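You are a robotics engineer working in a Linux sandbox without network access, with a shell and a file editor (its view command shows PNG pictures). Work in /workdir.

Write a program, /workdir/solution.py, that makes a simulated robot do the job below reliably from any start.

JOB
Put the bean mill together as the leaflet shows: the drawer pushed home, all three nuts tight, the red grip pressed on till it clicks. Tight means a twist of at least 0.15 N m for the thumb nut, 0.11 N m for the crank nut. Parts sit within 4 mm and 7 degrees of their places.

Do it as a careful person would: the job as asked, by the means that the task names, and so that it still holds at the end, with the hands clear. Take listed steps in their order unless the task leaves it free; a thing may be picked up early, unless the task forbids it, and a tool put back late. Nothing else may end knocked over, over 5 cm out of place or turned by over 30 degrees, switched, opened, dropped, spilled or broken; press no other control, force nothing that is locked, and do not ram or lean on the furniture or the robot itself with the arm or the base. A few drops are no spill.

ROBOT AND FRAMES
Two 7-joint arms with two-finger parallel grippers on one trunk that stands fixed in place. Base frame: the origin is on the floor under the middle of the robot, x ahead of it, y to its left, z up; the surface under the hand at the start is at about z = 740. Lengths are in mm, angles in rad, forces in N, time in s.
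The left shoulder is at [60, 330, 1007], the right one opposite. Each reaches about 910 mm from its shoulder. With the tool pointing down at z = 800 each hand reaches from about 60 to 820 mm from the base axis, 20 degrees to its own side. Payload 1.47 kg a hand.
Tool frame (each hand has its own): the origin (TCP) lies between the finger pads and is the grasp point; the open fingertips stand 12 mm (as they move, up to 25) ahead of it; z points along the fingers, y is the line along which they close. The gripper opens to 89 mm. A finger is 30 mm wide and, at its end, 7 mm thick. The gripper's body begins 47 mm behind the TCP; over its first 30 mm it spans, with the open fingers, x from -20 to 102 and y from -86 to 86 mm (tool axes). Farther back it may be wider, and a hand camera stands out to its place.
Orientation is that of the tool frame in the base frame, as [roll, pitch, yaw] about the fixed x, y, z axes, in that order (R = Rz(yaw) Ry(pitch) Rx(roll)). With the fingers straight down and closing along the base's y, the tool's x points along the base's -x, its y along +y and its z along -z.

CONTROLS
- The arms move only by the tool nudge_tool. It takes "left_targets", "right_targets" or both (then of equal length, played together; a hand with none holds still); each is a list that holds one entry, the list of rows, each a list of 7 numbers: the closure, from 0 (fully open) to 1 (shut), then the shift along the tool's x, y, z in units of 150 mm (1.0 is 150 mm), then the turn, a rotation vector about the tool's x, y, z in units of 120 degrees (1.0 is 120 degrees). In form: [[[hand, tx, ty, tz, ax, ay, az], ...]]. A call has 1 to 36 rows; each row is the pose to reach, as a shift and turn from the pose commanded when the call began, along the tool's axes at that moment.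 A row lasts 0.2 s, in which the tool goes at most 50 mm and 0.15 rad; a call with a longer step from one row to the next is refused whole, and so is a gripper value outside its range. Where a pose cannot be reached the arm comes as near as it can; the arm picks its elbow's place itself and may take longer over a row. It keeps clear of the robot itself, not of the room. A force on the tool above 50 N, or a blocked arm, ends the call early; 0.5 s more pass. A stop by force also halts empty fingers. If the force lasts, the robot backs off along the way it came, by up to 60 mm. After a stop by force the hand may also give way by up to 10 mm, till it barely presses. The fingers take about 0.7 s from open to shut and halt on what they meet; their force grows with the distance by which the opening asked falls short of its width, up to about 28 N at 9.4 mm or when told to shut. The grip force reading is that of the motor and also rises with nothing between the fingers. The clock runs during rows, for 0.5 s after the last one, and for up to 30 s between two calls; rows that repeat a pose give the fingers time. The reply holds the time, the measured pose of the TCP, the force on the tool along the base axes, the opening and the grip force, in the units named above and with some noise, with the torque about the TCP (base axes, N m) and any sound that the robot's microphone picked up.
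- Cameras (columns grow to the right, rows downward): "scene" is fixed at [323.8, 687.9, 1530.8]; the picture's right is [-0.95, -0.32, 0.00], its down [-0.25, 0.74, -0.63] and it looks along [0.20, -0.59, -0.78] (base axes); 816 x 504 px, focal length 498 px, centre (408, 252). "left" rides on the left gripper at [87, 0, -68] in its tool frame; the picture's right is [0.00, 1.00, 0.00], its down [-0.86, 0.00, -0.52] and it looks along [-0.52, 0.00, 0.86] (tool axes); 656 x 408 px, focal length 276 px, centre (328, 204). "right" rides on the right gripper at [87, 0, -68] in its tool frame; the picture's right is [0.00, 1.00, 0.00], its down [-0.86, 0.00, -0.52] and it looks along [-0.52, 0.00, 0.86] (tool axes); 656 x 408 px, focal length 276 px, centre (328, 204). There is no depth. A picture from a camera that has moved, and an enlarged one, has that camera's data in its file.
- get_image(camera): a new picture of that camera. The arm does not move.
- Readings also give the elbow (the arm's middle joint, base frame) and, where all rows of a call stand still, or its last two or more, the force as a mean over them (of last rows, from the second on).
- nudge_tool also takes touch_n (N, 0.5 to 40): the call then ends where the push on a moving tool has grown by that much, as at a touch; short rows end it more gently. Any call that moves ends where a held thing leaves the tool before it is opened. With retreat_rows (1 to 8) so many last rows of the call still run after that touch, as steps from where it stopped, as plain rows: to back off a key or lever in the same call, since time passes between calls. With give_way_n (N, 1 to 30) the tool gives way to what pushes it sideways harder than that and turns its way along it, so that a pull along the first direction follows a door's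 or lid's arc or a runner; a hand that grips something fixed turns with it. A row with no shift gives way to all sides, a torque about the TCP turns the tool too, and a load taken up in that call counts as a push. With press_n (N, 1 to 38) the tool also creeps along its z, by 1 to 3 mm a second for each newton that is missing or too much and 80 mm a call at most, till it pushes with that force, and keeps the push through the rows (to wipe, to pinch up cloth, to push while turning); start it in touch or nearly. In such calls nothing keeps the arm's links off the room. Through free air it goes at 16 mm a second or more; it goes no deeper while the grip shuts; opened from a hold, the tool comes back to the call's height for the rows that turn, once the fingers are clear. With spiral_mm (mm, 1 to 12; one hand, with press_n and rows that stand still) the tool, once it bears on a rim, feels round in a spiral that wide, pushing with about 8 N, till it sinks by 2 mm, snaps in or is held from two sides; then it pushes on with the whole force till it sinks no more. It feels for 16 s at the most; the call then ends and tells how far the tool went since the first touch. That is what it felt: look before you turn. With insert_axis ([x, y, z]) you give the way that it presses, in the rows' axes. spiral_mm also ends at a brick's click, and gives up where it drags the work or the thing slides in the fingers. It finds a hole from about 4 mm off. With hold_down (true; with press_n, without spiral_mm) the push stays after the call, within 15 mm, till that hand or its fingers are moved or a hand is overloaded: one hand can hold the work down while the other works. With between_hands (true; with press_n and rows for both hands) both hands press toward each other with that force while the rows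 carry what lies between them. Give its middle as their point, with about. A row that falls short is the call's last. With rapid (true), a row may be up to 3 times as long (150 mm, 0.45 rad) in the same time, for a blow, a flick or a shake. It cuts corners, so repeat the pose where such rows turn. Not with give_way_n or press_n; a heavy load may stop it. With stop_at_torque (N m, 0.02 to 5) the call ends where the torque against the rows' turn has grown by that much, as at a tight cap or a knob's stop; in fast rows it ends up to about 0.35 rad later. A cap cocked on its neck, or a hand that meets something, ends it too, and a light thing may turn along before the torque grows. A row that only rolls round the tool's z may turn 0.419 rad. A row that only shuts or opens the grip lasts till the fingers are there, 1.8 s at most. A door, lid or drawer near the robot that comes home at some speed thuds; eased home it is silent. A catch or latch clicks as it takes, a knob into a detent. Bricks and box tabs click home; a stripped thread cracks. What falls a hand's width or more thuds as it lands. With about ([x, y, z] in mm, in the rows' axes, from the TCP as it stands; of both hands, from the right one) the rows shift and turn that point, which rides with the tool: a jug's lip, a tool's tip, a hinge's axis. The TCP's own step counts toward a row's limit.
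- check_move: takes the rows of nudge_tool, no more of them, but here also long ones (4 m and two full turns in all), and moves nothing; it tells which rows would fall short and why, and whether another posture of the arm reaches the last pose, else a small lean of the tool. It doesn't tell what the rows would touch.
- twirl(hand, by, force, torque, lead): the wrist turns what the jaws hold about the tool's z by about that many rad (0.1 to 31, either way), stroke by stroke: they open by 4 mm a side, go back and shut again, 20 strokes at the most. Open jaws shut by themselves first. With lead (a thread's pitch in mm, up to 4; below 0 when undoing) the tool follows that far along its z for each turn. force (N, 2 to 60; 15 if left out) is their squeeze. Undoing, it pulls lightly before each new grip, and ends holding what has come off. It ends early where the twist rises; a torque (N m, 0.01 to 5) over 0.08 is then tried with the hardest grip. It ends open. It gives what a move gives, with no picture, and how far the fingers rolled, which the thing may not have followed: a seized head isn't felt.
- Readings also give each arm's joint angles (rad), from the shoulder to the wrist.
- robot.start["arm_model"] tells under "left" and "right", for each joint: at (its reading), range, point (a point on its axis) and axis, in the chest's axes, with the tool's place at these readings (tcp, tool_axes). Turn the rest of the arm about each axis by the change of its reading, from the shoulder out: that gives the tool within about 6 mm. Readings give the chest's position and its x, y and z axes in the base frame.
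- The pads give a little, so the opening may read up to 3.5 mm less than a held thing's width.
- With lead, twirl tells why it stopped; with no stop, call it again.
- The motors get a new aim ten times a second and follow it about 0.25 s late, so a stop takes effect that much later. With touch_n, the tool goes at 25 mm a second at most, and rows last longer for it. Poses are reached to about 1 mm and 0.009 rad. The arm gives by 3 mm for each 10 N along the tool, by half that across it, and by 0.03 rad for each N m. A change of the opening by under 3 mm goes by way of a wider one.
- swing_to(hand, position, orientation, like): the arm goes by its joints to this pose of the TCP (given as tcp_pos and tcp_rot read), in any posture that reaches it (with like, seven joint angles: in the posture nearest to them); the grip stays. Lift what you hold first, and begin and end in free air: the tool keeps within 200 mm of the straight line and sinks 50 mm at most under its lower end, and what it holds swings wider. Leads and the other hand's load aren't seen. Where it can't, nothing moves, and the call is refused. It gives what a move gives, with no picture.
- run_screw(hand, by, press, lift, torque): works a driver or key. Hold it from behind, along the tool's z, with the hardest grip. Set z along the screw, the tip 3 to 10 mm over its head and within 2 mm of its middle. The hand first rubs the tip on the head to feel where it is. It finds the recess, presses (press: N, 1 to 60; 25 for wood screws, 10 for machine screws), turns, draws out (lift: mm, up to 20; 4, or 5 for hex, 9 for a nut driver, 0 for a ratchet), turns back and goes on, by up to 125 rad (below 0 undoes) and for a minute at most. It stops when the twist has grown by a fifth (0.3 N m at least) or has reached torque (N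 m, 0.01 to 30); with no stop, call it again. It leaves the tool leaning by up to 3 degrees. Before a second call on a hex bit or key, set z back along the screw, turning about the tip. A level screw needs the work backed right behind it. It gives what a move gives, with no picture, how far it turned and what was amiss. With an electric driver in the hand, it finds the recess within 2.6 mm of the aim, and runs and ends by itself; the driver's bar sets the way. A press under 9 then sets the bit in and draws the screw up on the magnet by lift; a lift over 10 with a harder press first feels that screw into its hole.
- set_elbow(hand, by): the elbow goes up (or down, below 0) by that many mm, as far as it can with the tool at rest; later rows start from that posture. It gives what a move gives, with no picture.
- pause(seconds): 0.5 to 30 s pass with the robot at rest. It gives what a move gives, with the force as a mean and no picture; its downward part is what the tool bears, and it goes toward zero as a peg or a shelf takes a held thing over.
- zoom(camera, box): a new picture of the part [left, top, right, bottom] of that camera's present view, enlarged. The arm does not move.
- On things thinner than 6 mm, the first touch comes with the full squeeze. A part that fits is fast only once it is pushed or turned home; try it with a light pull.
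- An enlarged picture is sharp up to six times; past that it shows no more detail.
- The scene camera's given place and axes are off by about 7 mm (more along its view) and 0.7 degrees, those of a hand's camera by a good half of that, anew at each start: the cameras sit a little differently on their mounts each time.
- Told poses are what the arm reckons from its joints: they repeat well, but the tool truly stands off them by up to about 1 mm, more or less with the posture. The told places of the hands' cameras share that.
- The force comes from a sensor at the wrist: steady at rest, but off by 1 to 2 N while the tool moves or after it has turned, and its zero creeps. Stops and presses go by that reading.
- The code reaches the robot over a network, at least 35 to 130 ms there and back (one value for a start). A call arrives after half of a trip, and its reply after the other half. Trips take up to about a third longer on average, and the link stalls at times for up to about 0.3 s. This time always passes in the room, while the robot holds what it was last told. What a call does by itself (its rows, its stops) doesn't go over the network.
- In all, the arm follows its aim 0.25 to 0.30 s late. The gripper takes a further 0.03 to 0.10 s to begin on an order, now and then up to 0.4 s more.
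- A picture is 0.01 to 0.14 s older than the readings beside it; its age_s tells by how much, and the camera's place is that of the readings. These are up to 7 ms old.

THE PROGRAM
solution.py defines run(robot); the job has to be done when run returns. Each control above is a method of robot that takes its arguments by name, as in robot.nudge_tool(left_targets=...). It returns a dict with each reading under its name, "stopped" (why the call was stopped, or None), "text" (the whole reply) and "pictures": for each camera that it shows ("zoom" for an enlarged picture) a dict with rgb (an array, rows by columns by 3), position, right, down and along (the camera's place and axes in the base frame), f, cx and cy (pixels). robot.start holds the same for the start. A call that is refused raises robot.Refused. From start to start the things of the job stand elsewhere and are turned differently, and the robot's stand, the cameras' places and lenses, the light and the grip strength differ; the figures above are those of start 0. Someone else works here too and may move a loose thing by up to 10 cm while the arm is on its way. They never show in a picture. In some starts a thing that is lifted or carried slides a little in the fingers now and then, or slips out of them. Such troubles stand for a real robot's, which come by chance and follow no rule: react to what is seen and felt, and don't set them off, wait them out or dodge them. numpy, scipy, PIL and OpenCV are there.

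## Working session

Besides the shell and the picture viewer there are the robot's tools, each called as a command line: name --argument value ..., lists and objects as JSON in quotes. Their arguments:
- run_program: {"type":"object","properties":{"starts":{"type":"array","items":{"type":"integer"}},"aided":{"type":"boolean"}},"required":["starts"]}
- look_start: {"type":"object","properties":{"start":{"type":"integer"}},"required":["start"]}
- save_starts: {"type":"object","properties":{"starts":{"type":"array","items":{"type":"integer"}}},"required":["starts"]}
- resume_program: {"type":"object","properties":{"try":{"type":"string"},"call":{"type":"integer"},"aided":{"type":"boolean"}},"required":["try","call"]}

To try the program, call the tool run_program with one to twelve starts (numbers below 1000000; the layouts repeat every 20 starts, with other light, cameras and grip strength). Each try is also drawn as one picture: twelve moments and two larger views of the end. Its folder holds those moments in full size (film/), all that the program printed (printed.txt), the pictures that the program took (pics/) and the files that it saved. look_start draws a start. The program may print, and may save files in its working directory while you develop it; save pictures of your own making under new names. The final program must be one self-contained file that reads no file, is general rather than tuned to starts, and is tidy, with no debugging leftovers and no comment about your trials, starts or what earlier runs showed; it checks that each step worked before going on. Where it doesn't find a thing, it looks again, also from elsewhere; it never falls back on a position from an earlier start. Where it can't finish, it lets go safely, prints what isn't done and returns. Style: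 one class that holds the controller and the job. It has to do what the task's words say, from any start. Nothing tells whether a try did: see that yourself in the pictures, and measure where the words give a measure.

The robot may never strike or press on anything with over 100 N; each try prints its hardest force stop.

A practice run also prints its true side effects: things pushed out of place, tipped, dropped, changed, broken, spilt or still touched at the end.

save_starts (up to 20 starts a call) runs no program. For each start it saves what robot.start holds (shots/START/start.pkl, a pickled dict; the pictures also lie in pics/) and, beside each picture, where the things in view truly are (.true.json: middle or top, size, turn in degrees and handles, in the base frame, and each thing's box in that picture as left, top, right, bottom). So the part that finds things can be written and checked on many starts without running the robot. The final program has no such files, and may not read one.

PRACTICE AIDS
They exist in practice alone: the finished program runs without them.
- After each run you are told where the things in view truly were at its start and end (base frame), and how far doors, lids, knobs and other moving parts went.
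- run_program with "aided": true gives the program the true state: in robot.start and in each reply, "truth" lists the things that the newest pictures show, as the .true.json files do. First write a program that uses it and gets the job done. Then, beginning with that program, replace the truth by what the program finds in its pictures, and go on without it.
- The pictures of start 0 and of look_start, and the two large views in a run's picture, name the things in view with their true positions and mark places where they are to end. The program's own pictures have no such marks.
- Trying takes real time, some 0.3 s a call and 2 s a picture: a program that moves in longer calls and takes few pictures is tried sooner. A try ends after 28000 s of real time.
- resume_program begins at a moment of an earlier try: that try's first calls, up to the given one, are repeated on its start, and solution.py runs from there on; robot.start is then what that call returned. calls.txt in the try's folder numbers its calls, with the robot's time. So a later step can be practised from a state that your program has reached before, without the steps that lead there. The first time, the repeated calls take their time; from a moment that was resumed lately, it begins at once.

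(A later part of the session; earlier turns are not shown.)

```bash
cd /workdir && cat src/c_vision.py src/d_arm.py src/e_ctl.py
```

```text
# ------------------------------------------------------------------------------------- pictures

def make_view(picture, correction=np.eye(4)):
    """A picture with its camera's pose, as brightness and two boosted colour channels."""
    camera = np.eye(4)
    axes = np.stack([picture["right"], picture["down"], picture["along"]], 1)
    camera[:3, :3], camera[:3, 3] = Rotation.from_matrix(axes).as_matrix(), picture["position"]
    logs = np.log(picture["rgb"].astype(np.float32) + 12)
    channels = logs @ np.array([[1 / 3, 1, 0.5], [1 / 3, -1, 0.5], [1 / 3, 0, -1]], np.float32)
    return SimpleNamespace(camera=camera @ correction, f=picture["f"], channels=channels, fields={}, covers=[],
                           centre=np.array([picture["cx"], picture["cy"]]) - 0.5,
                           size=np.array(channels.shape[1::-1]), free=np.ones(channels.shape[:2], np.uint8))


def project(view, points):
    local = (np.asarray(points, float) - view.camera[:3, 3]) @ view.camera[:3, :3]
    return view.centre + view.f * local[..., :2] / np.maximum(local[..., 2:], 1)


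def on_level(view, pixels, z):
    """Where the rays through pixels meet a level plane."""
    flat = (np.asarray(pixels, float) - view.centre) / view.f
    rays = np.concatenate([flat, np.ones_like(flat[..., :1])], -1) @ view.camera[:3, :3].T
    return view.camera[:3, 3] + rays * (z - view.camera[2, 3]) / np.minimum(rays[..., 2:], -1e-3)


def in_frame(view, pixels, border=2):
    return ((pixels >= border) & (pixels < view.size - 1 - border)).all(-1)


def pixels_per_mm(view, point):
    return view.f / max((point - view.camera[:3, 3]) @ view.camera[:3, 2], 30)


def sample(image, pixels):
    """Interpolated values of an image at a 2D array of pixels."""
    return cv2.remap(image, pixels.astype(np.float32), None, cv2.INTER_LINEAR)


def edge_field(view, blur=0.0):
    """Thin edges as vectors at twice the angle of their normal; all clear edges count about alike."""
    blur = round(2 * blur) / 2
    if 0 not in view.fields:
        smooth = np.dstack([cv2.GaussianBlur(view.channels[..., :1], (0, 0), 1.0),
                            cv2.GaussianBlur(view.channels[..., 1:], (0, 0), 1.5)])
        dx, dy = (cv2.Scharr(smooth, -1, i, 1 - i) / 32 for i in (1, 0))
        field = np.dstack([(dx * dx - dy * dy).sum(2), 2 * (dx * dy).sum(2)])
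        power = length(field) + 1e-12
        floor = 12 * np.median(power) + 1e-5
        peak = cv2.dilate(power, np.ones((5, 5), np.uint8))
        weight = (power / peak) ** 2 * peak / (peak + floor) * (0.6 + 0.4 * peak / (peak + 1e-3))
        view.fields[0] = (field * (weight / power)[..., None]).astype(np.float32)
    if blur not in view.fields:
        view.fields[blur] = cv2.GaussianBlur(view.fields[0], (0, 0), blur) * float(np.hypot(1, blur / 0.8))
    return view.fields[blur]


def projected_edges(view, pose, points, tangents):
    """Pixels of edge points, their normals, and those normals at twice their angle."""
    pixels = project(view, carry(pose, points))
    tx, ty = unit(project(view, carry(pose, points + 0.1 * tangents)) - pixels).T
    return pixels, np.c_[-ty, tx], np.c_[ty * ty - tx * tx, -2 * tx * ty]


def edge_profiles(view, pose, edges, offsets):
    """Strength of like-directed picture edges at offsets (pixels) across each edge point."""
    pixels, normals, doubled = projected_edges(view, pose, *edges)
    spots = pixels[:, None] + offsets[:, None] * normals[:, None]
    sideways = normals[:, None, ::-1] * (1.5, -1.5)
    field = sum(sample(edge_field(view), spots + k * sideways) for k in (-1, 0, 1)) / 3
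    return np.maximum(2 * (field * doubled[:, None]).sum(2) - length(field), 0), pixels, normals


def sighted(form, pose, views):
    """Each view that shows enough of a shape, with the edges that it shows."""
    result = []
    for view in views:
        others = [cover for cover in view.covers if cover.shape is not form]
        points, tangents = visible_edges(form, pose, view.camera[:3, 3], others)
        inside = in_frame(view, project(view, carry(pose, points)))
        if inside.sum() >= 8:
            result.append((view, (points[inside], tangents[inside])))
    return result


def agreement(form, pose, views, tolerance=0.45, doubt=5):
    """How well the pictures show a shape's edges at a pose, from 0 to 1."""
    strengths = [np.zeros(doubt)]
    for view, edges in sighted(form, pose, views):
        reach = max(1.0, tolerance * pixels_per_mm(view, carry(pose, form.middle)))
        strengths.append(edge_profiles(view, pose, edges, np.linspace(-reach, reach, 15))[0].max(1))
    return float(np.concatenate(strengths).mean())


def fit(form, guess, views, freedom, reach=2.0, frame=None):
    """Draws a shape's edges onto those in the pictures and returns its pose.

    The freedom is the expected error of the guess: three shifts along the axes of a frame, and three turns about them.
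    """
    frame = at(*guess[:3, 3]) if frame is None else frame
    pose, moved = guess, np.zeros(6)
    for number, width in enumerate(np.geomspace(reach, 0.25, 9)):
        if number % 4 == 0:
            shown = sighted(form, pose, views)
        system, pull = np.eye(6), -moved
        for view, edges in shown:
            scale = pixels_per_mm(view, carry(pose, form.middle))
            spread = max(width * scale, 1.2)
            offsets = np.linspace(-2.5 * spread, 2.5 * spread, int(6 * spread) | 1)
            strength, pixels, normals = edge_profiles(view, pose, edges, offsets)
            odds = strength ** 2 * np.exp(-0.5 * (offsets / spread) ** 2)
            miss = odds @ offsets / (odds.sum(1) + 1e-9) / scale
            steps = [moved_in(frame, pose, step) for step in np.diag(freedom) * 0.01]
            slopes = np.stack([((project(view, carry(step, edges[0])) - pixels) * normals).sum(1)
                               for step in steps], 1) / (0.01 * scale)
            weighted = slopes.T * odds.max(1) / (spread / scale + 0.3) ** 2
            system, pull = system + weighted @ slopes, pull + weighted @ miss
        change = np.linalg.solve(system, pull)
        moved = moved + change
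        pose = moved_in(frame, pose, freedom * change)
    return pose


def search(form, poses, shifts, views, blur):
    """The best match among some poses, each tried at many shifts."""
    scores = np.zeros((len(poses), len(shifts)))
    for row, pose in enumerate(poses):
        middle = carry(pose, form.middle)
        for view, (points, tangents) in sighted(form, pose, views):
            skip = len(points) // max(160, 60000 // len(shifts)) + 1
            pixels, _, doubled = projected_edges(view, pose, points[::skip], tangents[::skip])
            slide = project(view, middle + shifts) - project(view, middle)
            field = edge_field(view, blur * pixels_per_mm(view, middle))
            values = sample(field, slide.astype(np.float32)[:, None] + pixels.astype(np.float32))
            scores[row] += skip * values.reshape(len(shifts), -1) @ doubled.astype(np.float32).ravel()
    row, column = np.unravel_index(scores.argmax(), scores.shape)
    return nudged(poses[row], shifts[column])


def best_of(found):
    """The entry with the highest score among some of the form (score, pose)."""
    return max(found, key=lambda entry: entry[0])


def in_fingers(form, guess, view, tool, swing):
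    """Score and pose of a held shape that may have slid between the fingers, and turned by up to an angle."""
    pads = tool @ at(z=18) @ turn(y=np.arctan2(*guess[:3, 2] @ tool[:3, (0, 2)]))
    ray = unit(carry(guess, form.middle) - view.camera[:3, 3])
    shifts = disc(1 + 22 * swing, 0.6)
    shifts = shifts[np.abs(shifts[:, 0]) < 1.5] @ view.camera[:3, :3].T
    angles = np.linspace(-swing, swing, 2 * int(swing * form.radius / 1.2) + 1)
    turns = [(pads, (0, 1, 0)), (pads, (0.3, 0, 0)), (guess, (0, 0, 1))][:3 if form.symmetry else 2]

    def refined(pose):
        pose = fit(form, pose, [view], (2, 0.3, 2, 0.01, 0.03, 0.02), 0.8, pads)
        shift, spin = difference(guess, pose)
        return agreement(form, pose, [view], 0.3) - 0.004 * length(shift) - 0.1 * length(spin), pose

    found = [refined(guess)]
    for frame, axis in turns * 2:
        best = best_of(found)[1]
        for start in (best, guess, nudged(best, -4 * ray), nudged(best, 4 * ray)):
            poses = [moved_in(frame, start, np.r_[0, 0, 0, axis] * angle) for angle in angles]
            found.append(refined(search(form, poses, shifts, [view], 0.5)))
    return best_of(found)


def pin_down(form, guess, views):
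    """Score and pose of a shape that lies near a guess, at any slant; it takes views from several sides."""
    chance, found = np.random.default_rng(0), []
    for blurs in ((1.0, 0.6), (3.0, 2.0, 2.0, 1.4, 1.0, 0.6)):
        pose = guess
        for blur in blurs:
            middle = at(*carry(pose, form.middle))
            spins = np.c_[np.zeros((50, 3)), chance.normal(size=(50, 3)) * np.linspace(0, 0.12 * blur, 50)[:, None]]
            shifts = np.vstack([disc(3 * blur, blur) + (0, 0, 2 * blur * level) for level in range(-3, 4)])
            pose = search(form, [moved_in(middle, pose, spin) for spin in spins], shifts, views, 0.6 * blur)
        pose = fit(form, pose, views, (2, 2, 2, 0.1, 0.1, 0.1), 1.5, at(*carry(pose, form.middle)))
        found.append((agreement(form, pose, views, 0.6) - off_colour(form, pose, views), pose))
    return best_of(found)


def yaws(form, step, attitude=UPRIGHT):
    """Turns about the vertical that move no point of a shape farther than the step from one to the next."""
    period = form.symmetry if abs(attitude[2, 2]) > 0.9 else 2 * PI
    count = int(period * length(carry(attitude, form.points - form.middle)[:, :2]).max() / step) + 1
    return wrapped(np.arange(count) / count, 1) * period


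def scan(form, poses, spots, views, blur):
    """For each spot, the best score of a shape's upper edges there, and which of the poses gives it."""
    scores, weights = np.zeros((2, len(poses), len(spots)), np.float32)
    crowns = [visible_edges(form, pose, np.array([0, 0, 400.0])) for pose in poses]
    for view in views:
        near = np.flatnonzero(in_frame(view, project(view, spots), -form.radius / 2))
        field = np.dstack([edge_field(view, 1.5 * blur) * view.free[..., None], view.free])
        for batch in np.array_split(near, len(near) // 4000 + 1) if len(near) else ():
            centres = ((spots[batch] - view.camera[:3, 3]) @ view.camera[:3, :3]).astype(np.float32)
            for row, (pose, crown) in enumerate(zip(poses, crowns)):
                points, tangents = (edge[np.linspace(0, len(edge) - 1, 40).astype(int)] for edge in crown)
                doubled = projected_edges(view, nudged(pose, spots[batch].mean(0)), points, tangents)[2]
                arms = (carry(pose, points) @ view.camera[:3, :3]).astype(np.float32)
                x, y, z = (centres[:, None, k] + arms[:, k] for k in range(3))
                u, v = (float(view.f) * w / z + float(c) for w, c in zip((x, y), view.centre))
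                values = cv2.remap(field, u, v, cv2.INTER_NEAREST).reshape(len(batch), -1)
                scores[row, batch] += values @ np.c_[doubled, np.zeros(40)].astype(np.float32).ravel()
                weights[row, batch] += values[:, 2::3].sum(1)
    scores /= weights + 30
    return scores.max(0), scores.argmax(0)


def off_colour(form, pose, views):
    """How much the colour at a pose differs from the shape's own, in the view where it comes nearest."""
    if form.colour is None:
        return 0.0
    middle, misses = carry(pose, form.middle), [0.4]
    rings = np.vstack([arc(radius, 0)[::4] for radius in (form.radius + 12, form.radius + 50, 130)]) + middle
    for view in views:
        own, around = project(view, carry(pose, form.cloud[::len(form.cloud) // 150 + 1])), project(view, rings)
        if in_frame(view, own).mean() > 0.5 and in_frame(view, around).mean() > 0.1:
            own, around = (np.median(sample(view.channels, pixels[None, in_frame(view, pixels)])[0], axis=0)
                           for pixels in (own, around))
            misses.append(length((own - around - TINTS[form.colour]) * (0.3, 1, 1)))
    return max(min(misses) - 0.08, 0)


def blank(form, pose, views):
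    """Wipes the edges of a known thing out of some views, so that nothing else is taken for it."""
    for view in views:
        for solid in form.solids:
            hull = cv2.convexHull(project(view, carry(pose, surface(solid, 8))).astype(np.int32))
            cv2.fillConvexPoly(view.free, hull, 0)
            cv2.polylines(view.free, [hull], True, 0, 9)
        view.fields = {0: edge_field(view) * view.free[..., None]}
        view.covers.append(body(form, pose))


def sightings(form, views, spots, blur, attitude=UPRIGHT, count=12):
    """Likely poses of a shape that rests on one of many spots: (score, pose), the best first."""
    slim = form.radius > 45 or abs(attitude[2, 2]) < 0.9
    poses = [at(yaw=angle) @ resting(form, attitude) for angle in yaws(form, 3.5 * blur if slim else 12, attitude)]
    turns = np.linspace(-2, 2, 5) * blur / form.radius if slim else yaws(form, 4)
    scores, choices = scan(form, poses, spots, views, blur)
    found, top = [(0, np.eye(4))], scores.max()
    for _ in range(count):
        best = scores.argmax()
        if scores[best] < 0.4 * top:
            break
        scores[length(spots - spots[best]) < 8 + 3 * blur] = -1
        guesses = [at(*spots[best], angle) @ poses[choices[best]] for angle in turns]
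        if slim:
            guesses += [moved_in(at(*pivot), guess, (0, 0, 0, 0, 0, PI))
                        for guess in guesses for pivot in (guess[:3, 3], spots[best])]
        near = [view for view in views if in_frame(view, project(view, carry(guesses[0], form.points))).mean() > 0.2]
        for group in filter(None, ([view for view in near if view.hand == hand] for hand in HANDS)):
            pose = search(form, guesses, disc(3 * blur, blur / 2), group, blur / 2)
            pose = fit(form, pose, group, (3, 3, 0, 0, 0, 0.03), blur / 2)
            score = agreement(form, pose, group, blur / 2, len(form.points) // 6)
            found.append((score - off_colour(form, pose, near), pose))
    return sorted(found, key=lambda entry: -entry[0])


def disc(radius, step):
    """Level shifts on a grid, out to a radius."""
    ticks = np.arange(-int(radius / step), int(radius / step) + 1) * step
    grid = np.stack(np.meshgrid(ticks, ticks, [0.0]), -1).reshape(-1, 3)
    return grid[length(grid) <= radius]


# ----------------------------------------------------------------------------------- kinematics

def make_arm(model, chest):
    tool = at(*model["tcp"])
    tool[:3, :3] = Rotation.from_matrix(np.transpose(model["tool_axes"])).as_matrix()
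    return SimpleNamespace(rest=np.array(model["at"]), limits=np.array(model["range"]), tool=chest @ tool,
                           points=carry(chest, model["point"]), axes=unit(np.array(model["axis"]) @ chest[:3, :3].T))


def forward(arm, joints):
    """Tool poses and Jacobians for rows of joint angles."""
    poses, axes, points = np.tile(np.eye(4), (len(joints), 1, 1)), [], []
    for axis, point, angles in zip(arm.axes, arm.points, (joints - arm.rest).T):
        axes.append(poses[:, :3, :3] @ axis)
        points.append(poses[:, :3, :3] @ point + poses[:, :3, 3])
        link = np.tile(np.eye(4), (len(joints), 1, 1))
        link[:, :3, :3] = Rotation.from_rotvec(angles[:, None] * axis).as_matrix()
        link[:, :3, 3] = point - link[:, :3, :3] @ point
        poses = poses @ link
    poses, axes, points = poses @ arm.tool, np.stack(axes, 1), np.stack(points, 1)
    return poses, np.concatenate([np.cross(axes, poses[:, None, :3, 3] - points), 200 * axes], 2).swapaxes(1, 2)


def postures(arm, poses):
    """Elbow-up joint angles for tool poses, and the slack (rad) of each: below 0 it is out of reach."""
    poses = np.asarray(poses)
    out = poses[:, :2, 3] - 200 * poses[:, :2, 2] - arm.points[0, :2]
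    joints = np.tile([0, 0.2, 0, 1.9, 0, 1.0, 0], (len(poses), 1))
    joints[:, 0] = np.arctan2(out[:, 1], out[:, 0]) * arm.axes[0, 2]
    for _ in range(30):
        now, jacobians = forward(arm, joints)
        slide = poses[:, :3, 3] - now[:, :3, 3]
        error = np.c_[slide, 200 * np.cross(now[:, :3, 2], poses[:, :3, 2])]
        tipping = np.eye(3) - now[:, :3, 2, None] * now[:, None, :3, 2]
        jacobians[:, 3:] = tipping @ jacobians[:, 3:]
        jacobians[:, :, 2] = 0
        flipped = jacobians.swapaxes(1, 2)
        step = np.linalg.solve(flipped @ jacobians + 200 * np.eye(7), flipped @ error[..., None])[..., 0]
        joints += step / np.maximum(1, np.abs(step).max(1, keepdims=True) / 0.4)
    roll = np.arctan2((poses[:, :3, 0] * now[:, :3, 1]).sum(1), (poses[:, :3, 0] * now[:, :3, 0]).sum(1))
    swivel = 0.9 * np.clip(joints[:, 1] - 0.15, -0.6, 0.25)
    joints[:, 6] = wrapped(joints[:, 6] + roll * np.sign(arm.axes[6] @ arm.tool[:3, 2]) + swivel)
    spare = np.minimum(joints - arm.limits[:, 0] - (0.2, 0.2, 0, 0.75, 0.2, 0.2, 0.45),
                       arm.limits[:, 1] - joints - (0.2, 0.2, 0, 0.15, 0.2, 0.2, 0.45))
    return joints, np.where(length(error) < 3, spare.min(1), -1.0)


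# ------------------------------------------------------------------------------- the controller

class BeanMill:
    """Controls the robot through the job.

    A step that goes wrong raises RuntimeError; the step is then begun again from a fresh look.
    """

    def __init__(self, robot):
        start = robot.start
        chest = at(*start["chest position"])
        chest[:3, :3] = np.transpose(start["chest axes"])
        self.robot = robot
        self.state = dict(start)
        self.arms = {hand: make_arm(start["arm_model"][hand], chest) for hand in HANDS}
        self.lenses = {hand: make_view(start["pictures"][hand]) for hand in HANDS}
        self.told_mount = {hand: inverse(self.tool(hand)) @ self.lenses[hand].camera for hand in HANDS}
        self.correction = {hand: np.eye(4) for hand in HANDS}
        self.asked = {hand: FULLY_OPEN for hand in HANDS}
        self.held = {hand: None for hand in HANDS}
        self.things = []
        self.last_seen = {}
        self.table = 740.0
        self.ground = None
        self.fence = np.zeros((1, 3))
        self.clicked = False

    # ---------------------------------------------------------------------- readings and moves

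    def call(self, control, **arguments):
        try:
            reply = getattr(self.robot, control)(**arguments)
        except self.robot.Refused as refusal:
            raise RuntimeError(f"{control} was refused: {refusal}") from None
        self.state.update(reply)
        for sound in re.findall(r"\b(snap|click|pop)\b", reply["text"]):
            self.clicked = sound != "pop"
        for hand, load in self.held.items():
            if load:
                load.pose = self.tool(hand) @ load.grasp
                if self.width(hand) < min(0.45 * load.hold.width - 0.8, 4):
                    self.held[hand] = None
                    self.forget(load)
                    raise RuntimeError(f"the {load.name} slipped out of the fingers")
        return reply

    def tool(self, hand):
        pose = at(*self.state[f"{hand}_tcp_pos"])
        pose[:3, :3] = Rotation.from_euler("xyz", self.state[f"{hand}_tcp_rot"]).as_matrix()
        return pose

    def width(self, hand):
        return self.state[f"{hand}_gripper_width"]

    def force(self, hand):
        return np.array(self.state[f"{hand}_wrist_force"])

    def slack(self, hand, poses):
        return postures(self.arms[hand], poses)[1]

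    def play(self, hand, poses, **options):
        """One call that takes the tool through poses, a row for each."""
        now = inverse(self.tool(hand))
        closure = float(np.clip(1 - self.asked[hand] / FULLY_OPEN, 0, 1))
        rows = []
        for pose in poses:
            shift, spin = difference(np.eye(4), now @ pose)
            rows.append([closure, *(shift / 150).tolist(), *(spin / np.radians(120)).tolist()])
        return self.call("nudge_tool", **{f"{hand}_targets": [rows]}, **options)

    def follow(self, hand, corners, step=40.0, **options):
        """Moves through poses in straight pieces, in as few calls as fit; ends at the first stop."""
        rows, last = [], self.tool(hand)
        for corner in corners:
            shift, spin = difference(last, corner)
            count = int(max(length(shift) / step, length(spin) / 0.13)) + 1
            rows += [nudged(last, shift * k / count, spin * k / count) for k in range(1, count + 1)]
            last = corner
        while True:
            turned = np.array([length(difference(self.tool(hand), row)[1]) for row in rows[:36]])
            count = np.argmax(np.r_[turned, PI] > 2.4)
            reply = self.play(hand, rows[:count], **options)
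            rows = rows[count:]
            if not rows or reply["stopped"] or "out of reach" in reply["text"]:
                return reply

    def shift(self, hand, vector, step=40.0, **options):
        return self.follow(hand, [nudged(self.tool(hand), vector)], step, **options)

    def open_to(self, hand, opening, rows=1):
        self.asked[hand] = opening
        return self.play(hand, [self.tool(hand)] * rows)

    def settle(self, hand, goal, spot=(0, 0, 0)):
        """Corrects the tool's pose until a spot that rides on it is where the goal puts it."""
        for enough in (0.3, 0.4, 0.55, 0.7):
            now = self.tool(hand)
            miss = carry(goal, spot) - carry(now, spot)
            if length(miss * (1, 1, 0.3)) < enough:
                return
            self.play(hand, [nudged(now, miss * 0.8)] * 2)

    def cloud(self, without=()):
        """Points on all that the hands must keep clear of."""
        return np.vstack([self.fence] + [points_of(thing) for thing in self.standing(without)])

    def standing(self, without=()):
        return [thing for thing in self.things if all(thing is not other for other in (*without, *self.held.values()))]

    def crossing(self, hand, start, goal):
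        """The way between two tool poses, round the shoulder and within the wrist's range."""
        shoulder = self.arms[hand].points[0, :2]
        nearest = min(280, length(start[:2, 3] - shoulder), length(goal[:2, 3] - shoulder))
        shift = goal[:3, 3] - start[:3, 3]
        tipping = unit(np.cross(start[:3, 2], goal[:3, 2])) * lean_of(inverse(start) @ goal)
        short, ways = yaw_of(inverse(nudged(start, 0, tipping)) @ goal), []
        for roll in (short, short - np.copysign(2 * PI, short)):
            count = int(max(length(shift) / 28, np.hypot(roll, length(tipping)) / 0.105)) + 1
            way = [nudged(start, shift * s, tipping * s) @ at(yaw=roll * s) for s in np.linspace(0, 1, count + 1)]
            for pose in way:
                out = pose[:2, 3] - shoulder
                pose[:2, 3] = shoulder + out * max(1, nearest / length(out))
            ways.append((np.abs(np.diff(postures(self.arms[hand], way)[0][:, 6])).max() > 3, len(way), way))
        return min(ways, key=lambda entry: entry[:2])[2]

    def cleared(self, hand, poses, margins=16.0):
        """Some tool poses, each raised till the hand and its load clear everything by its margin."""
        load, cloud, result = self.held[hand], self.cloud(), []
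        tree, opening = cKDTree(cloud), max(self.width(hand), self.asked[hand])

        def gap(pose):
            points = carry(pose @ load.grasp, load.shape.cloud) if load else carry(pose, [(0, 0, 20)])
            return min(hand_gap(pose, opening, cloud, 1), tree.query(points, distance_upper_bound=30)[0].min())

        for pose, margin in zip(poses, np.broadcast_to(margins, len(poses))):
            while gap(pose) < margin and pose[2, 3] < self.table + 420:
                pose = raised(pose, 6)
            result.append(pose)
        return result

    def travel(self, hand, goal):
        """Goes to a pose in an arch over all that stands in the way."""
        way = self.crossing(hand, self.tool(hand), goal)
        numbers = np.arange(len(way))
        from_ends = np.array([min(length(pose[:2, 3] - end[:2, 3]) for end in (way[0], goal)) for pose in way])
        way = [raised(pose, max(0, self.table + min(3 * far, 130) - pose[2, 3])) for pose, far in zip(way, from_ends)]
        way = self.cleared(hand, way, np.minimum(8 * np.minimum(numbers, numbers[::-1]), 20))
        heights = maximum_filter1d([pose[2, 3] for pose in way], 3)
        arch = np.minimum(np.maximum.accumulate(heights), np.maximum.accumulate(heights[::-1])[::-1])
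        way = [raised(pose, height - pose[2, 3]) for pose, height in zip(way, arch)]
        reply = self.follow(hand, [way[0], *way, way[-1], goal], 32 if self.held[hand] else 45)
        if reply["stopped"] or length(self.tool(hand)[:3, 3] - goal[:3, 3]) > 5:
            raise RuntimeError(f"the {hand} hand did not get where it was sent")
        self.lift_elbow(hand)

    def lift_elbow(self, hand):
        """Brings the elbow back up where it has drifted to the side."""
        _, pitch, twist = self.state[f"{hand}_joint angles"][:3]
        if abs(np.sin(pitch) * np.sin(twist)) > 0.5:
            self.call("set_elbow", hand=hand, by=200)

    # --------------------------------------------------------------------------------- looking

    def camera_at(self, hand, tool):
        """The whole view that a hand's camera has from a tool pose, without a picture."""
        lens = self.lenses[hand]
        return SimpleNamespace(camera=tool @ self.told_mount[hand] @ self.correction[hand], f=lens.f,
                               centre=lens.centre, size=lens.size)

    def look(self, hand, points=None, margin=10.0):
        """Takes a picture, enlarged to some points and a margin round them."""
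        if points is None:
            picture = self.call("get_image", camera=hand)["pictures"][hand]
        else:
            whole = self.camera_at(hand, self.tool(hand))
            pixels = np.clip(project(whole, points), 0, whole.size)
            extent = np.ptp(pixels, axis=0) + 2 * margin * pixels_per_mm(whole, np.mean(points, axis=0))
            half = whole.size / 2 * np.clip((extent / whole.size).max(), 1 / 6, 1)
            middle = np.clip((pixels.min(0) + pixels.max(0)) / 2, half, whole.size - half)
            picture = self.call("zoom", camera=hand, box=np.r_[middle - half, middle + half].tolist())
            picture = picture["pictures"]["zoom"]
        view = make_view(picture, self.correction[hand])
        view.hand, view.covers = hand, [body(hand_shape(self.width(hand)), self.tool(hand)), *self.standing()]
        view.covers += [body(load.shape, load.pose) for load in self.held.values() if load]
        return view

    def calibrate(self, hand, least):
        """Finds how a camera truly sits on its mount, from where it sees the open fingers."""
        tool, fingers = self.tool(hand), finger_shape(self.width(hand))
        views = [self.look(hand, half, 12) for half in np.array_split(carry(tool, fingers.points), 2)]
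        for view in views:
            view.covers = []
        camera, found = views[0].camera, []
        for roll in (-0.014, -0.007, 0, 0.007, 0.014):
            for nearest in range(-21, 21, 7):
                poses = [moved_in(camera, tool, (0, 0, nearest + depth, 0, 0, roll)) for depth in range(7)]
                seen = search(fingers, poses, disc(14, 0.5) @ camera[:3, :3].T, views, 0.5)
                seen = fit(fingers, seen, views, (5, 5, 5, 0.01, 0.01, 0.01), 1.0)
                found.append((agreement(fingers, seen, views, 0.1), seen))
        score, seen = best_of(found)
        if score < least:
            return False
        self.correction[hand] = self.correction[hand] @ inverse(camera) @ tool @ inverse(seen) @ camera
        return True

    def rest_pose(self, hand):
        shoulder = self.arms[hand].points[0]
        side = np.sign(shoulder[1])
        return at(shoulder[0] + 290, shoulder[1] + 110 * side, self.table + 340, PI) @ DOWN

    def unfold(self):
        """Moves both hands aside and up, into the elbow-up posture that all planning assumes."""
        for hand in HANDS:
            self.shift(hand, self.rest_pose(hand)[:3, 3] - self.tool(hand)[:3, 3])
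        for hand in HANDS:
            self.swing(hand, self.rest_pose(hand))

    def swing(self, hand, goal):
        self.call("swing_to", hand=hand, position=goal[:3, 3].tolist(),
                  orientation=Rotation.from_matrix(goal[:3, :3]).as_euler("xyz").tolist(),
                  like=postures(self.arms[hand], [goal])[0][0].tolist())
```

```bash
cd /workdir && cat src/f_find.py src/g_handle.py
```

```text
    # --------------------------------------------------------------------------------- finding

    def visit(self, hand, x, y, tilt):
        """Takes a hand's camera high above a place."""
        pose = at(x, y, self.table + 345, PI) @ DOWN @ turn(y=tilt)
        self.make_room_for(hand)
        self.asked[hand] = 0 if self.held[hand] else FULLY_OPEN
        self.travel(hand, nudged(pose, (x - (pose @ self.told_mount[hand])[0, 3], 0, 0)))

    def survey(self, offset):
        """Pictures of the whole table, from stations moved to the side by an offset."""
        views = []
        for number, (hand, y) in enumerate(LANES):
            for x, tilt, stretch in ROWS[::(-1) ** number]:
                self.visit(hand, x, y + offset, tilt)
                for side in (-1, 1):
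                    corners = [(a, y + offset + side * b, self.table + 10) for a in stretch for b in (-50, 330)]
                    views.append(self.look(hand, corners, 0))
        return views

    def views_of(self, point, margin):
        """Pictures of what lies around a point, from three sides."""
        hand, x, views = HANDS[int(point[1] < 0)], np.clip(point[0] + 40, 420, 640), []
        tilt = np.clip(0.42 + np.arctan2(point[0] - x, self.table + 420 - point[2]), 0.1, 0.6)
        for y in sorted(np.clip(point[1], -330, 330) + (-110, 0, 110), reverse=self.tool(hand)[1, 3] > point[1]):
            self.visit(hand, x, y, tilt)
            views.append(self.look(hand, [point], margin))
        return views

    def missing(self):
        names = list(INVENTORY)
        for thing in self.things:
            names.remove(thing.name)
        return names

    def add(self, name, pose):
        thing = SimpleNamespace(name=name, shape=SHAPES[name], pose=pose, home=pose[:3, 3], fitted=False)
        self.things.insert(0, thing)
        return thing

    def forget(self, thing):
        self.last_seen[thing.name] = thing.pose
        self.things = [other for other in self.things if other is not thing]

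    def stands(self, pose):
        return lean_of(pose) < 0.08 and abs(pose[2, 3] - self.table) < 5

    def spots(self, step, ledges):
        """A grid of places on the free table and, if asked, on the ledges above it."""
        grid = np.mgrid[150:1000:step, -500:600:step, self.table:self.table + 1].reshape(3, -1).T
        grid = grid[cKDTree(self.cloud()[:, :2]).query(grid[:, :2], distance_upper_bound=9)[0] > 8]
        return np.vstack([grid] + [carry(thing.pose, np.unique(surface(ledge, step), axis=0))
                                   for thing in self.things for ledge in LEDGES.get(thing.name, ()) if ledges])

    def recognise(self, views):
        """Finds the things as they are laid out, upright on the table, the most striking first."""
        for name in self.missing():
            form = SHAPES[name]
            if name == "spindle":
                holes = [raised(thing.pose, 4) for thing in self.things if thing.name == "block"]
                score, pose = (1, holes[0]) if holes else (0, None)
            else:
                score, pose = sightings(form, views, self.spots(1.7 * form.blur, False), form.blur)[0]
            if score > (0.25 if form.radius < 20 else 0.33):
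                blank(form, self.add(name, pose).pose, views)

    def clues(self, name, views, spots, count):
        """Poses in which a lost thing may rest on some spots, or below where it was last seen; the best first."""
        form = SHAPES[name]
        attitudes = (UPRIGHT, SIDES[name], DOWN) if name in SIDES else (UPRIGHT,)
        found = [entry for attitude in ((SIDES[name],) if name == "spindle" else attitudes)
                 for entry in sightings(form, views, spots, form.blur, attitude, count)]
        above = [self.last_seen[name]] if name in self.last_seen else []
        above += [raised(thing.pose, 4) for thing in self.things if (name, thing.name) == ("spindle", "block")]
        for pose in above:
            falls = [raised(pose, -depth) for depth in np.arange(-3, pose[2, 3] - self.table + 3, 3)]
            pose = search(form, falls or [pose], disc(8, 1), views, form.blur / 2)
            found.append((agreement(form, pose, views, form.blur / 2) + 0.05, pose))
        return [pose for score, pose in sorted(found, key=lambda entry: -entry[0]) if score > 0.12]

    def examine(self, name, guess):
        """Score and pose of a thing near a guess, from a closer look."""
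        form = SHAPES[name]
        middle, base = carry(guess, form.middle), carry(guess, form.cloud)[:, 2].min()
        views = self.views_of(middle, form.radius + 25)
        spots = disc(12, 1.7 * form.blur) + (*middle[:2], base)
        return best_of([pin_down(form, pose, views) for pose in (guess, *self.clues(name, views, spots, 1))])

    def find_lost(self, views):
        """Looks for the missing things in some views, however they may lie, and examines what might be them."""
        for thing in self.things:
            if thing.name not in LEDGES:
                blank(thing.shape, thing.pose, views)
        for name in self.missing():
            form, tried = SHAPES[name], []
            for guess in self.clues(name, views, self.spots(1.7 * form.blur, True), 6):
                middle = carry(guess, form.middle)
                if len(tried) < 3 and all(length(middle - other) > 15 for other in tried):
                    tried.append(middle)
                    score, pose = self.examine(name, guess)
                    if score > 0.3:
                        if self.stands(pose) and name != "spindle":
                            pose = at(*pose[:2, 3], self.table, yaw_of(pose))
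                        blank(form, self.add(name, pose).pose, views)
                        break

    def take_stock(self):
        """Calibrates the cameras, finds the things, and notes how far the table is known to be there and free."""
        for hand, y in LANES[::-2]:
            for x, tilt, least in ((560, 0.55, 0.55), (420, 0.1, 0.5), (480, 0.35, 0.35)):
                self.visit(hand, x, y, tilt)
                if self.calibrate(hand, least):
                    break
            else:
                raise RuntimeError(f"the {hand} camera could not be calibrated")
        self.things = []
        self.recognise(self.survey(0))
        for offset in (-60, 60):
            if self.missing():
                self.find_lost(self.survey(offset))
        self.thing("stand")
        points = np.vstack([points_of(thing) for thing in self.things])
        self.ground = ConvexHull(points[points[:, 2] < self.table + 3, :2]).equations
        far, left = points[:, :2].max(0)
        walls = (box(far + 20, far + 20, -700, 700, 0, 400), box(200, far, left + 60, left + 260, 55, 55))
        self.fence = np.vstack([surface(wall, 14) for wall in walls]) + (0, 0, self.table)

    def thing(self, name, fitted=None):
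        """A thing by its name, if asked a fitted or a loose one. One that is lost is looked for."""
        for offset in (30, -60, None):
            for thing in self.things:
                if thing.name == name and fitted in (None, thing.fitted):
                    return thing
            if offset is not None:
                self.find_lost(self.survey(offset))
        raise RuntimeError(f"no {name} is to be found")

    def look_around(self, place):
        """Checks the loose things around a place, and finds those again that have moved."""
        views = self.views_of((*place, self.table + 10), 160)
        for thing in self.standing():
            if not thing.fitted and thing.name != "leaflet" and length(thing.pose[:2, 3] - place) < 140:
                shown = sum(len(edges[0]) for _, edges in sighted(thing.shape, thing.pose, views))
                if not self.refit(thing, views, (3, 3, 0, 0, 0, 0.05), 6, least=0.28):
                    if shown > len(thing.shape.points) / 2:
                        self.forget(thing)
        for view in views:
            view.covers = view.covers[:1] + self.standing()
        self.find_lost(views)

    def refit(self, thing, views, freedom, radius=0.0, guesses=None, least=0.22):
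        """Measures a thing anew and tells whether it is there.

        It is taken to be close to its old pose, unless it is seen clearly better at one of some guesses,
        each shifted by up to a radius.
        """
        form = thing.shape
        poses = [fit(form, thing.pose, views, freedom, 1.0)]
        if radius or guesses:
            guess = search(form, guesses or [thing.pose], disc(radius, 0.6), views, 0.5)
            poses.append(fit(form, guess, views, freedom, 0.8))
        scores = [agreement(form, pose, views) - 0.015 * number for number, pose in enumerate(poses)]
        if max(scores) < least:
            return False
        move = poses[np.argmax(scores)] @ inverse(thing.pose)
        for other in self.things:
            if other is thing or thing.name == "stand" and other.fitted:
                other.pose = move @ other.pose
        return True

    # -------------------------------------------------------------------------------- planning

    def effort(self, hand, poses, opening, cloud, rise):
        """How awkward it is to come down on each of an array of tool poses; infinite where it can't be done."""
        flat = poses.reshape(-1, 4, 4)
        _, first, back = np.unique(flat.round(2) + 0, axis=0, return_index=True, return_inverse=True)
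        distinct = flat[first]
        joints, slack = postures(self.arms[hand], np.concatenate([distinct, raised(distinct, rise)]))
        slack, (bend, roll) = slack.reshape(2, -1).min(0), np.abs(joints[:len(distinct), 5:].T)
        across = -np.sign(self.arms[hand].points[0, 1]) * distinct[:, 1, 3]
        cost = 3 * np.maximum(0.3 - np.minimum(slack, bend), 0) + 0.15 * roll + np.maximum(across, 0) / 300
        for number, pose in enumerate(distinct):
            possible = slack[number] > 0 and across[number] < 260 and hand_bottom(pose, opening) > self.table + 1
            gap = hand_gap(pose, opening, cloud) if possible else 0
            cost[number] += 12 / gap if gap > 3 else np.inf
        return cost[back.ravel()].reshape(poses.shape[:-2])

    def easiest(self, hands, poses, opening, cloud):
        """The cost, the hand and the pose for the least awkward of some tool poses."""
        costs = np.array([self.effort(hand, np.array(poses), opening, cloud, 60) for hand in hands])
        hand, number = np.unravel_index(costs.argmin(), costs.shape)
        return costs.min(), hands[hand], poses[number]

    def holder(self, part):
        return next((hand for hand in HANDS if self.held[hand] is part), None)

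    def plan(self, part, goals, rise, spare_holds=()):
        """The easiest way to take a part to one of some poses, or None: its cost, hand, hold, grasp and goal."""
        threaded = part.name in ("cone burr", "auger") and goals[0][2, 3] > self.table + 20
        cloud = self.cloud([part, self.thing("spindle")] if threaded else [part])
        holder, best = self.holder(part), None
        if holder:
            choices = [(0, holder, part.hold, inverse(part.grasp)[None])]
        else:
            choices = [(max(4 * tilt, -6 * tilt) + 3 * number, hand, way, grasps(way, tilt))
                       for number, way in enumerate([HOLDS[part.name], *spare_holds])
                       for tilt in (0, 0.25, -0.25, 0.4, 0.55, -0.55) for hand in HANDS]
        for extra, hand, way, options in choices:
            if best and best.cost < extra + 0.6:
                continue
            taking = 0 if holder else self.effort(hand, part.pose @ options, way.opening, cloud, 70)
            if np.isfinite(taking).any():
                cost = extra + taking + self.effort(hand, np.array(goals)[:, None] @ options, way.width + 9, cloud, rise)
                goal, grasp = np.unravel_index(cost.argmin(), cost.shape)
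                if cost.min() < (best.cost if best else np.inf):
                    best = SimpleNamespace(cost=cost.min(), hand=hand, hold=way, grasp=options[grasp], goal=goals[goal])
        return best

    def room_for(self, thing, pose, others):
        """How far a thing at a pose is from a tree of level points; 0 if it might be off the table."""
        points = carry(pose, thing.shape.cloud[::len(thing.shape.cloud) // 80 + 1])[:, :2]
        on_table = (points @ self.ground[:, :2].T + self.ground[:, 2]).max() < 0
        return min(others.query(points, distance_upper_bound=40)[0].min(), 40) if on_table else 0

    def free_places(self, part, near, taboo):
        """Poses in which a part can stand clear of all else and of some taboo points, the nearest to a place first."""
        others = cKDTree(np.vstack([self.cloud([part]), taboo])[:, :2])
        turns = np.arange(-2, 2) * PI / 4 if part.shape.symmetry > 2 else (0,)
        poses = [at(x, y, self.table, yaw_of(part.pose) + angle) for x, y, _ in disc(400, 20) + (*near, 0) for angle in turns]
        places = [(self.room_for(part, pose, others), pose) for pose in poses]
        places.sort(key=lambda entry: length(entry[1][:2, 3] - near) - 5 * entry[0])
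        return [pose for room, pose in places if room > 12]

    # -------------------------------------------------------------------------------- handling

    def take_hold(self, part, plan):
        hand, way, grasp, planned = plan.hand, plan.hold, plan.grasp, part.pose @ plan.grasp
        clear = points_of(part)[:, 2].max() - hand_bottom(planned, way.opening) + 6
        self.make_room_for(hand)
        self.asked[hand] = way.opening
        self.travel(hand, raised(planned, clear + 25))
        view = self.look(hand, points_of(part))
        turns = np.linspace(-0.08, 0.08, 7) if part.shape.symmetry > 2 and part.shape.radius > 45 else yaws(part.shape, 1.5)
        guesses = [part.pose @ at(yaw=wrapped(angle, part.shape.symmetry or PI)) for angle in turns]
        if not self.refit(part, [view], (3, 3, 0, 0, 0, 0.1), 7, guesses):
            raise RuntimeError(f"the {part.name} is not where it was")
        goal = part.pose @ grasp
        if length(difference(planned, goal)[1]) > 0.3:
            raise RuntimeError(f"the {part.name} is turned otherwise than it seemed")
        self.follow(hand, [raised(goal, clear)])
        if self.follow(hand, [raised(goal, 0.5)], 5, touch_n=6)["stopped"] and self.tool(hand)[2, 3] > goal[2, 3] + 2.5:
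            raise RuntimeError(f"the fingers met something on the way to the {part.name}")
        self.open_to(hand, 0, 2)
        if abs(self.width(hand) + 1 - way.width) > min(3.5, way.width / 2):
            raise RuntimeError(f"the fingers did not close on the {part.name}")
        part.grasp = inverse(self.tool(hand)) @ part.pose
        part.grasp[1, 3] = inverse(grasp)[1, 3]
        part.hold, self.held[hand] = way, part

    def pick_up(self, part, plan):
        if not self.holder(part):
            self.take_hold(part, plan)
            view = self.look(plan.hand, points_of(part), 12)
            if not self.refit(part, [view], (1, 1, 0, 0, 0, 0.05), 3, least=0.18):
                raise RuntimeError(f"the {part.name} is not seen in the fingers")
            part.grasp = inverse(self.tool(plan.hand)) @ part.pose
            part.seeming = inverse(part.pose) @ in_fingers(part.shape, part.pose, view, self.tool(plan.hand), 0)[1]
            self.shift(plan.hand, (0, 0, 30), 8)

    def look_at_load(self, hand):
        """Checks how the held part sits in the fingers; tells whether it has slid.

        One picture tells a part's distance poorly, so it is compared with how it seemed when it was gripped.
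        """
        part, tool = self.held[hand], self.tool(hand)
        view, before = self.look(hand, points_of(part), 12), part.pose @ part.seeming
        score, pose = in_fingers(part.shape, before, view, tool, 0.45)
        if score < 0.18:
            raise RuntimeError(f"the {part.name} is not seen in the fingers")
        same = fit(part.shape, before, [view], (0.3, 0.3, 0, 0, 0, 0), 0.6, view.camera[:3, :3])
        slid = agreement(part.shape, same, [view], 0.3) < score - 0.05 or length(difference(before, same)[0]) > 1
        part.pose = (pose if slid else same) @ inverse(part.seeming)
        part.grasp = inverse(tool) @ part.pose
        return slid

    def let_go(self, hand, rise):
        part, self.held[hand] = self.held[hand], None
        self.open_to(hand, part.hold.width + 9, 2)
        self.shift(hand, (0, 0, rise), 15)

    def carry_to(self, hand, poses, step=40.0, **options):
        """Moves the held part through poses; tells whether it met something."""
        grasp = inverse(self.held[hand].grasp)
        return bool(self.follow(hand, [pose @ grasp for pose in poses], step, **options)["stopped"])

    def hover(self, hand, pose):
        """Brings the held part exactly to a pose."""
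        grasp = self.held[hand].grasp
        self.carry_to(hand, [pose], 12)
        self.settle(hand, pose @ inverse(grasp), grasp[:3, 3])

    def set_aside(self, part, near, taboo=np.empty((0, 3))):
        """Stands a part on a free place of the table; tells whether there is a way to."""
        places, spare_holds = self.free_places(part, near, taboo), SPARE_HOLDS.get(part.name, ())
        plans = (self.plan(part, goals, 60, spare_holds) for goals in (places[:4], places[4:40:4], places[40:400:30]) if goals)
        plan = next(filter(None, plans), None)
        if plan is None:
            return False
        self.pick_up(part, plan)
        self.travel(plan.hand, raised(plan.goal, 25) @ inverse(part.grasp))
        self.look_at_load(plan.hand)
        if self.carry_to(plan.hand, [raised(plan.goal, 8)], 4, touch_n=5):
            raise RuntimeError(f"the place for the {part.name} is not free")
        self.carry_to(plan.hand, [raised(plan.goal, -6)], 1.5, touch_n=4)
        self.let_go(plan.hand, part.shape.height + 20)
        part.pose = plan.goal
        return True

    def slide(self, thing, goals):
        """Slides the stand or the block over the table to one of some poses; tells whether there is a way to."""
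        plan, before = self.plan(thing, goals, 60), thing.pose
        if plan is None:
            return False
        self.take_hold(thing, plan)
        self.shift(plan.hand, (plan.goal[:3, 3] - thing.pose[:3, 3]) * (1, 1, 0), 3)
        self.let_go(plan.hand, thing.shape.height - plan.hold.spot[2] + 20)
        for rider in self.standing([thing]):
            if length(rider.pose[:2, 3] - before[:2, 3]) < 10:
                rider.pose = thing.pose @ inverse(before) @ rider.pose
        return True

    def thin_out(self, part):
        """Moves the nearest thing that hems a part in."""
        own = cKDTree(points_of(part)[:, :2])
        for thing in sorted(self.standing([part]), key=lambda other: own.query(points_of(other)[:, :2])[0].min())[:4]:
            if thing.name == "block":
                others = cKDTree(self.cloud([thing, self.thing("spindle")])[:, :2])
                goals = [at(*thing.home + shift, yaw_of(thing.pose)) for shift in disc(LEEWAY, 6)]
                goals = [goal for goal in goals if self.room_for(thing, goal, others) > 6]
                if goals and self.slide(thing, sorted(goals, key=lambda goal: -self.room_for(thing, goal, own))[:3]):
                    return
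            elif thing.name in SEATS and thing.name != "spindle" and not thing.fitted:
                if self.set_aside(thing, thing.pose[:2, 3], disc(60, 10) + part.pose[:3, 3]):
                    return

    def fetch(self, name, goals, rise):
        """Takes up a loose part so that it can go to one of some poses on the stand; gives the hand and that pose."""
        part, stand = self.thing(name, False), self.thing("stand").pose
        for _ in range(4):
            plan = self.plan(part, [stand @ goal for goal in goals], rise)
            if plan:
                self.pick_up(part, plan)
                return plan.hand, inverse(stand) @ plan.goal
            if name == "spindle" or not self.set_aside(part, BETWEEN_HANDS):
                self.thin_out(part)
        raise RuntimeError(f"no hand can take the {name} to its place")
```

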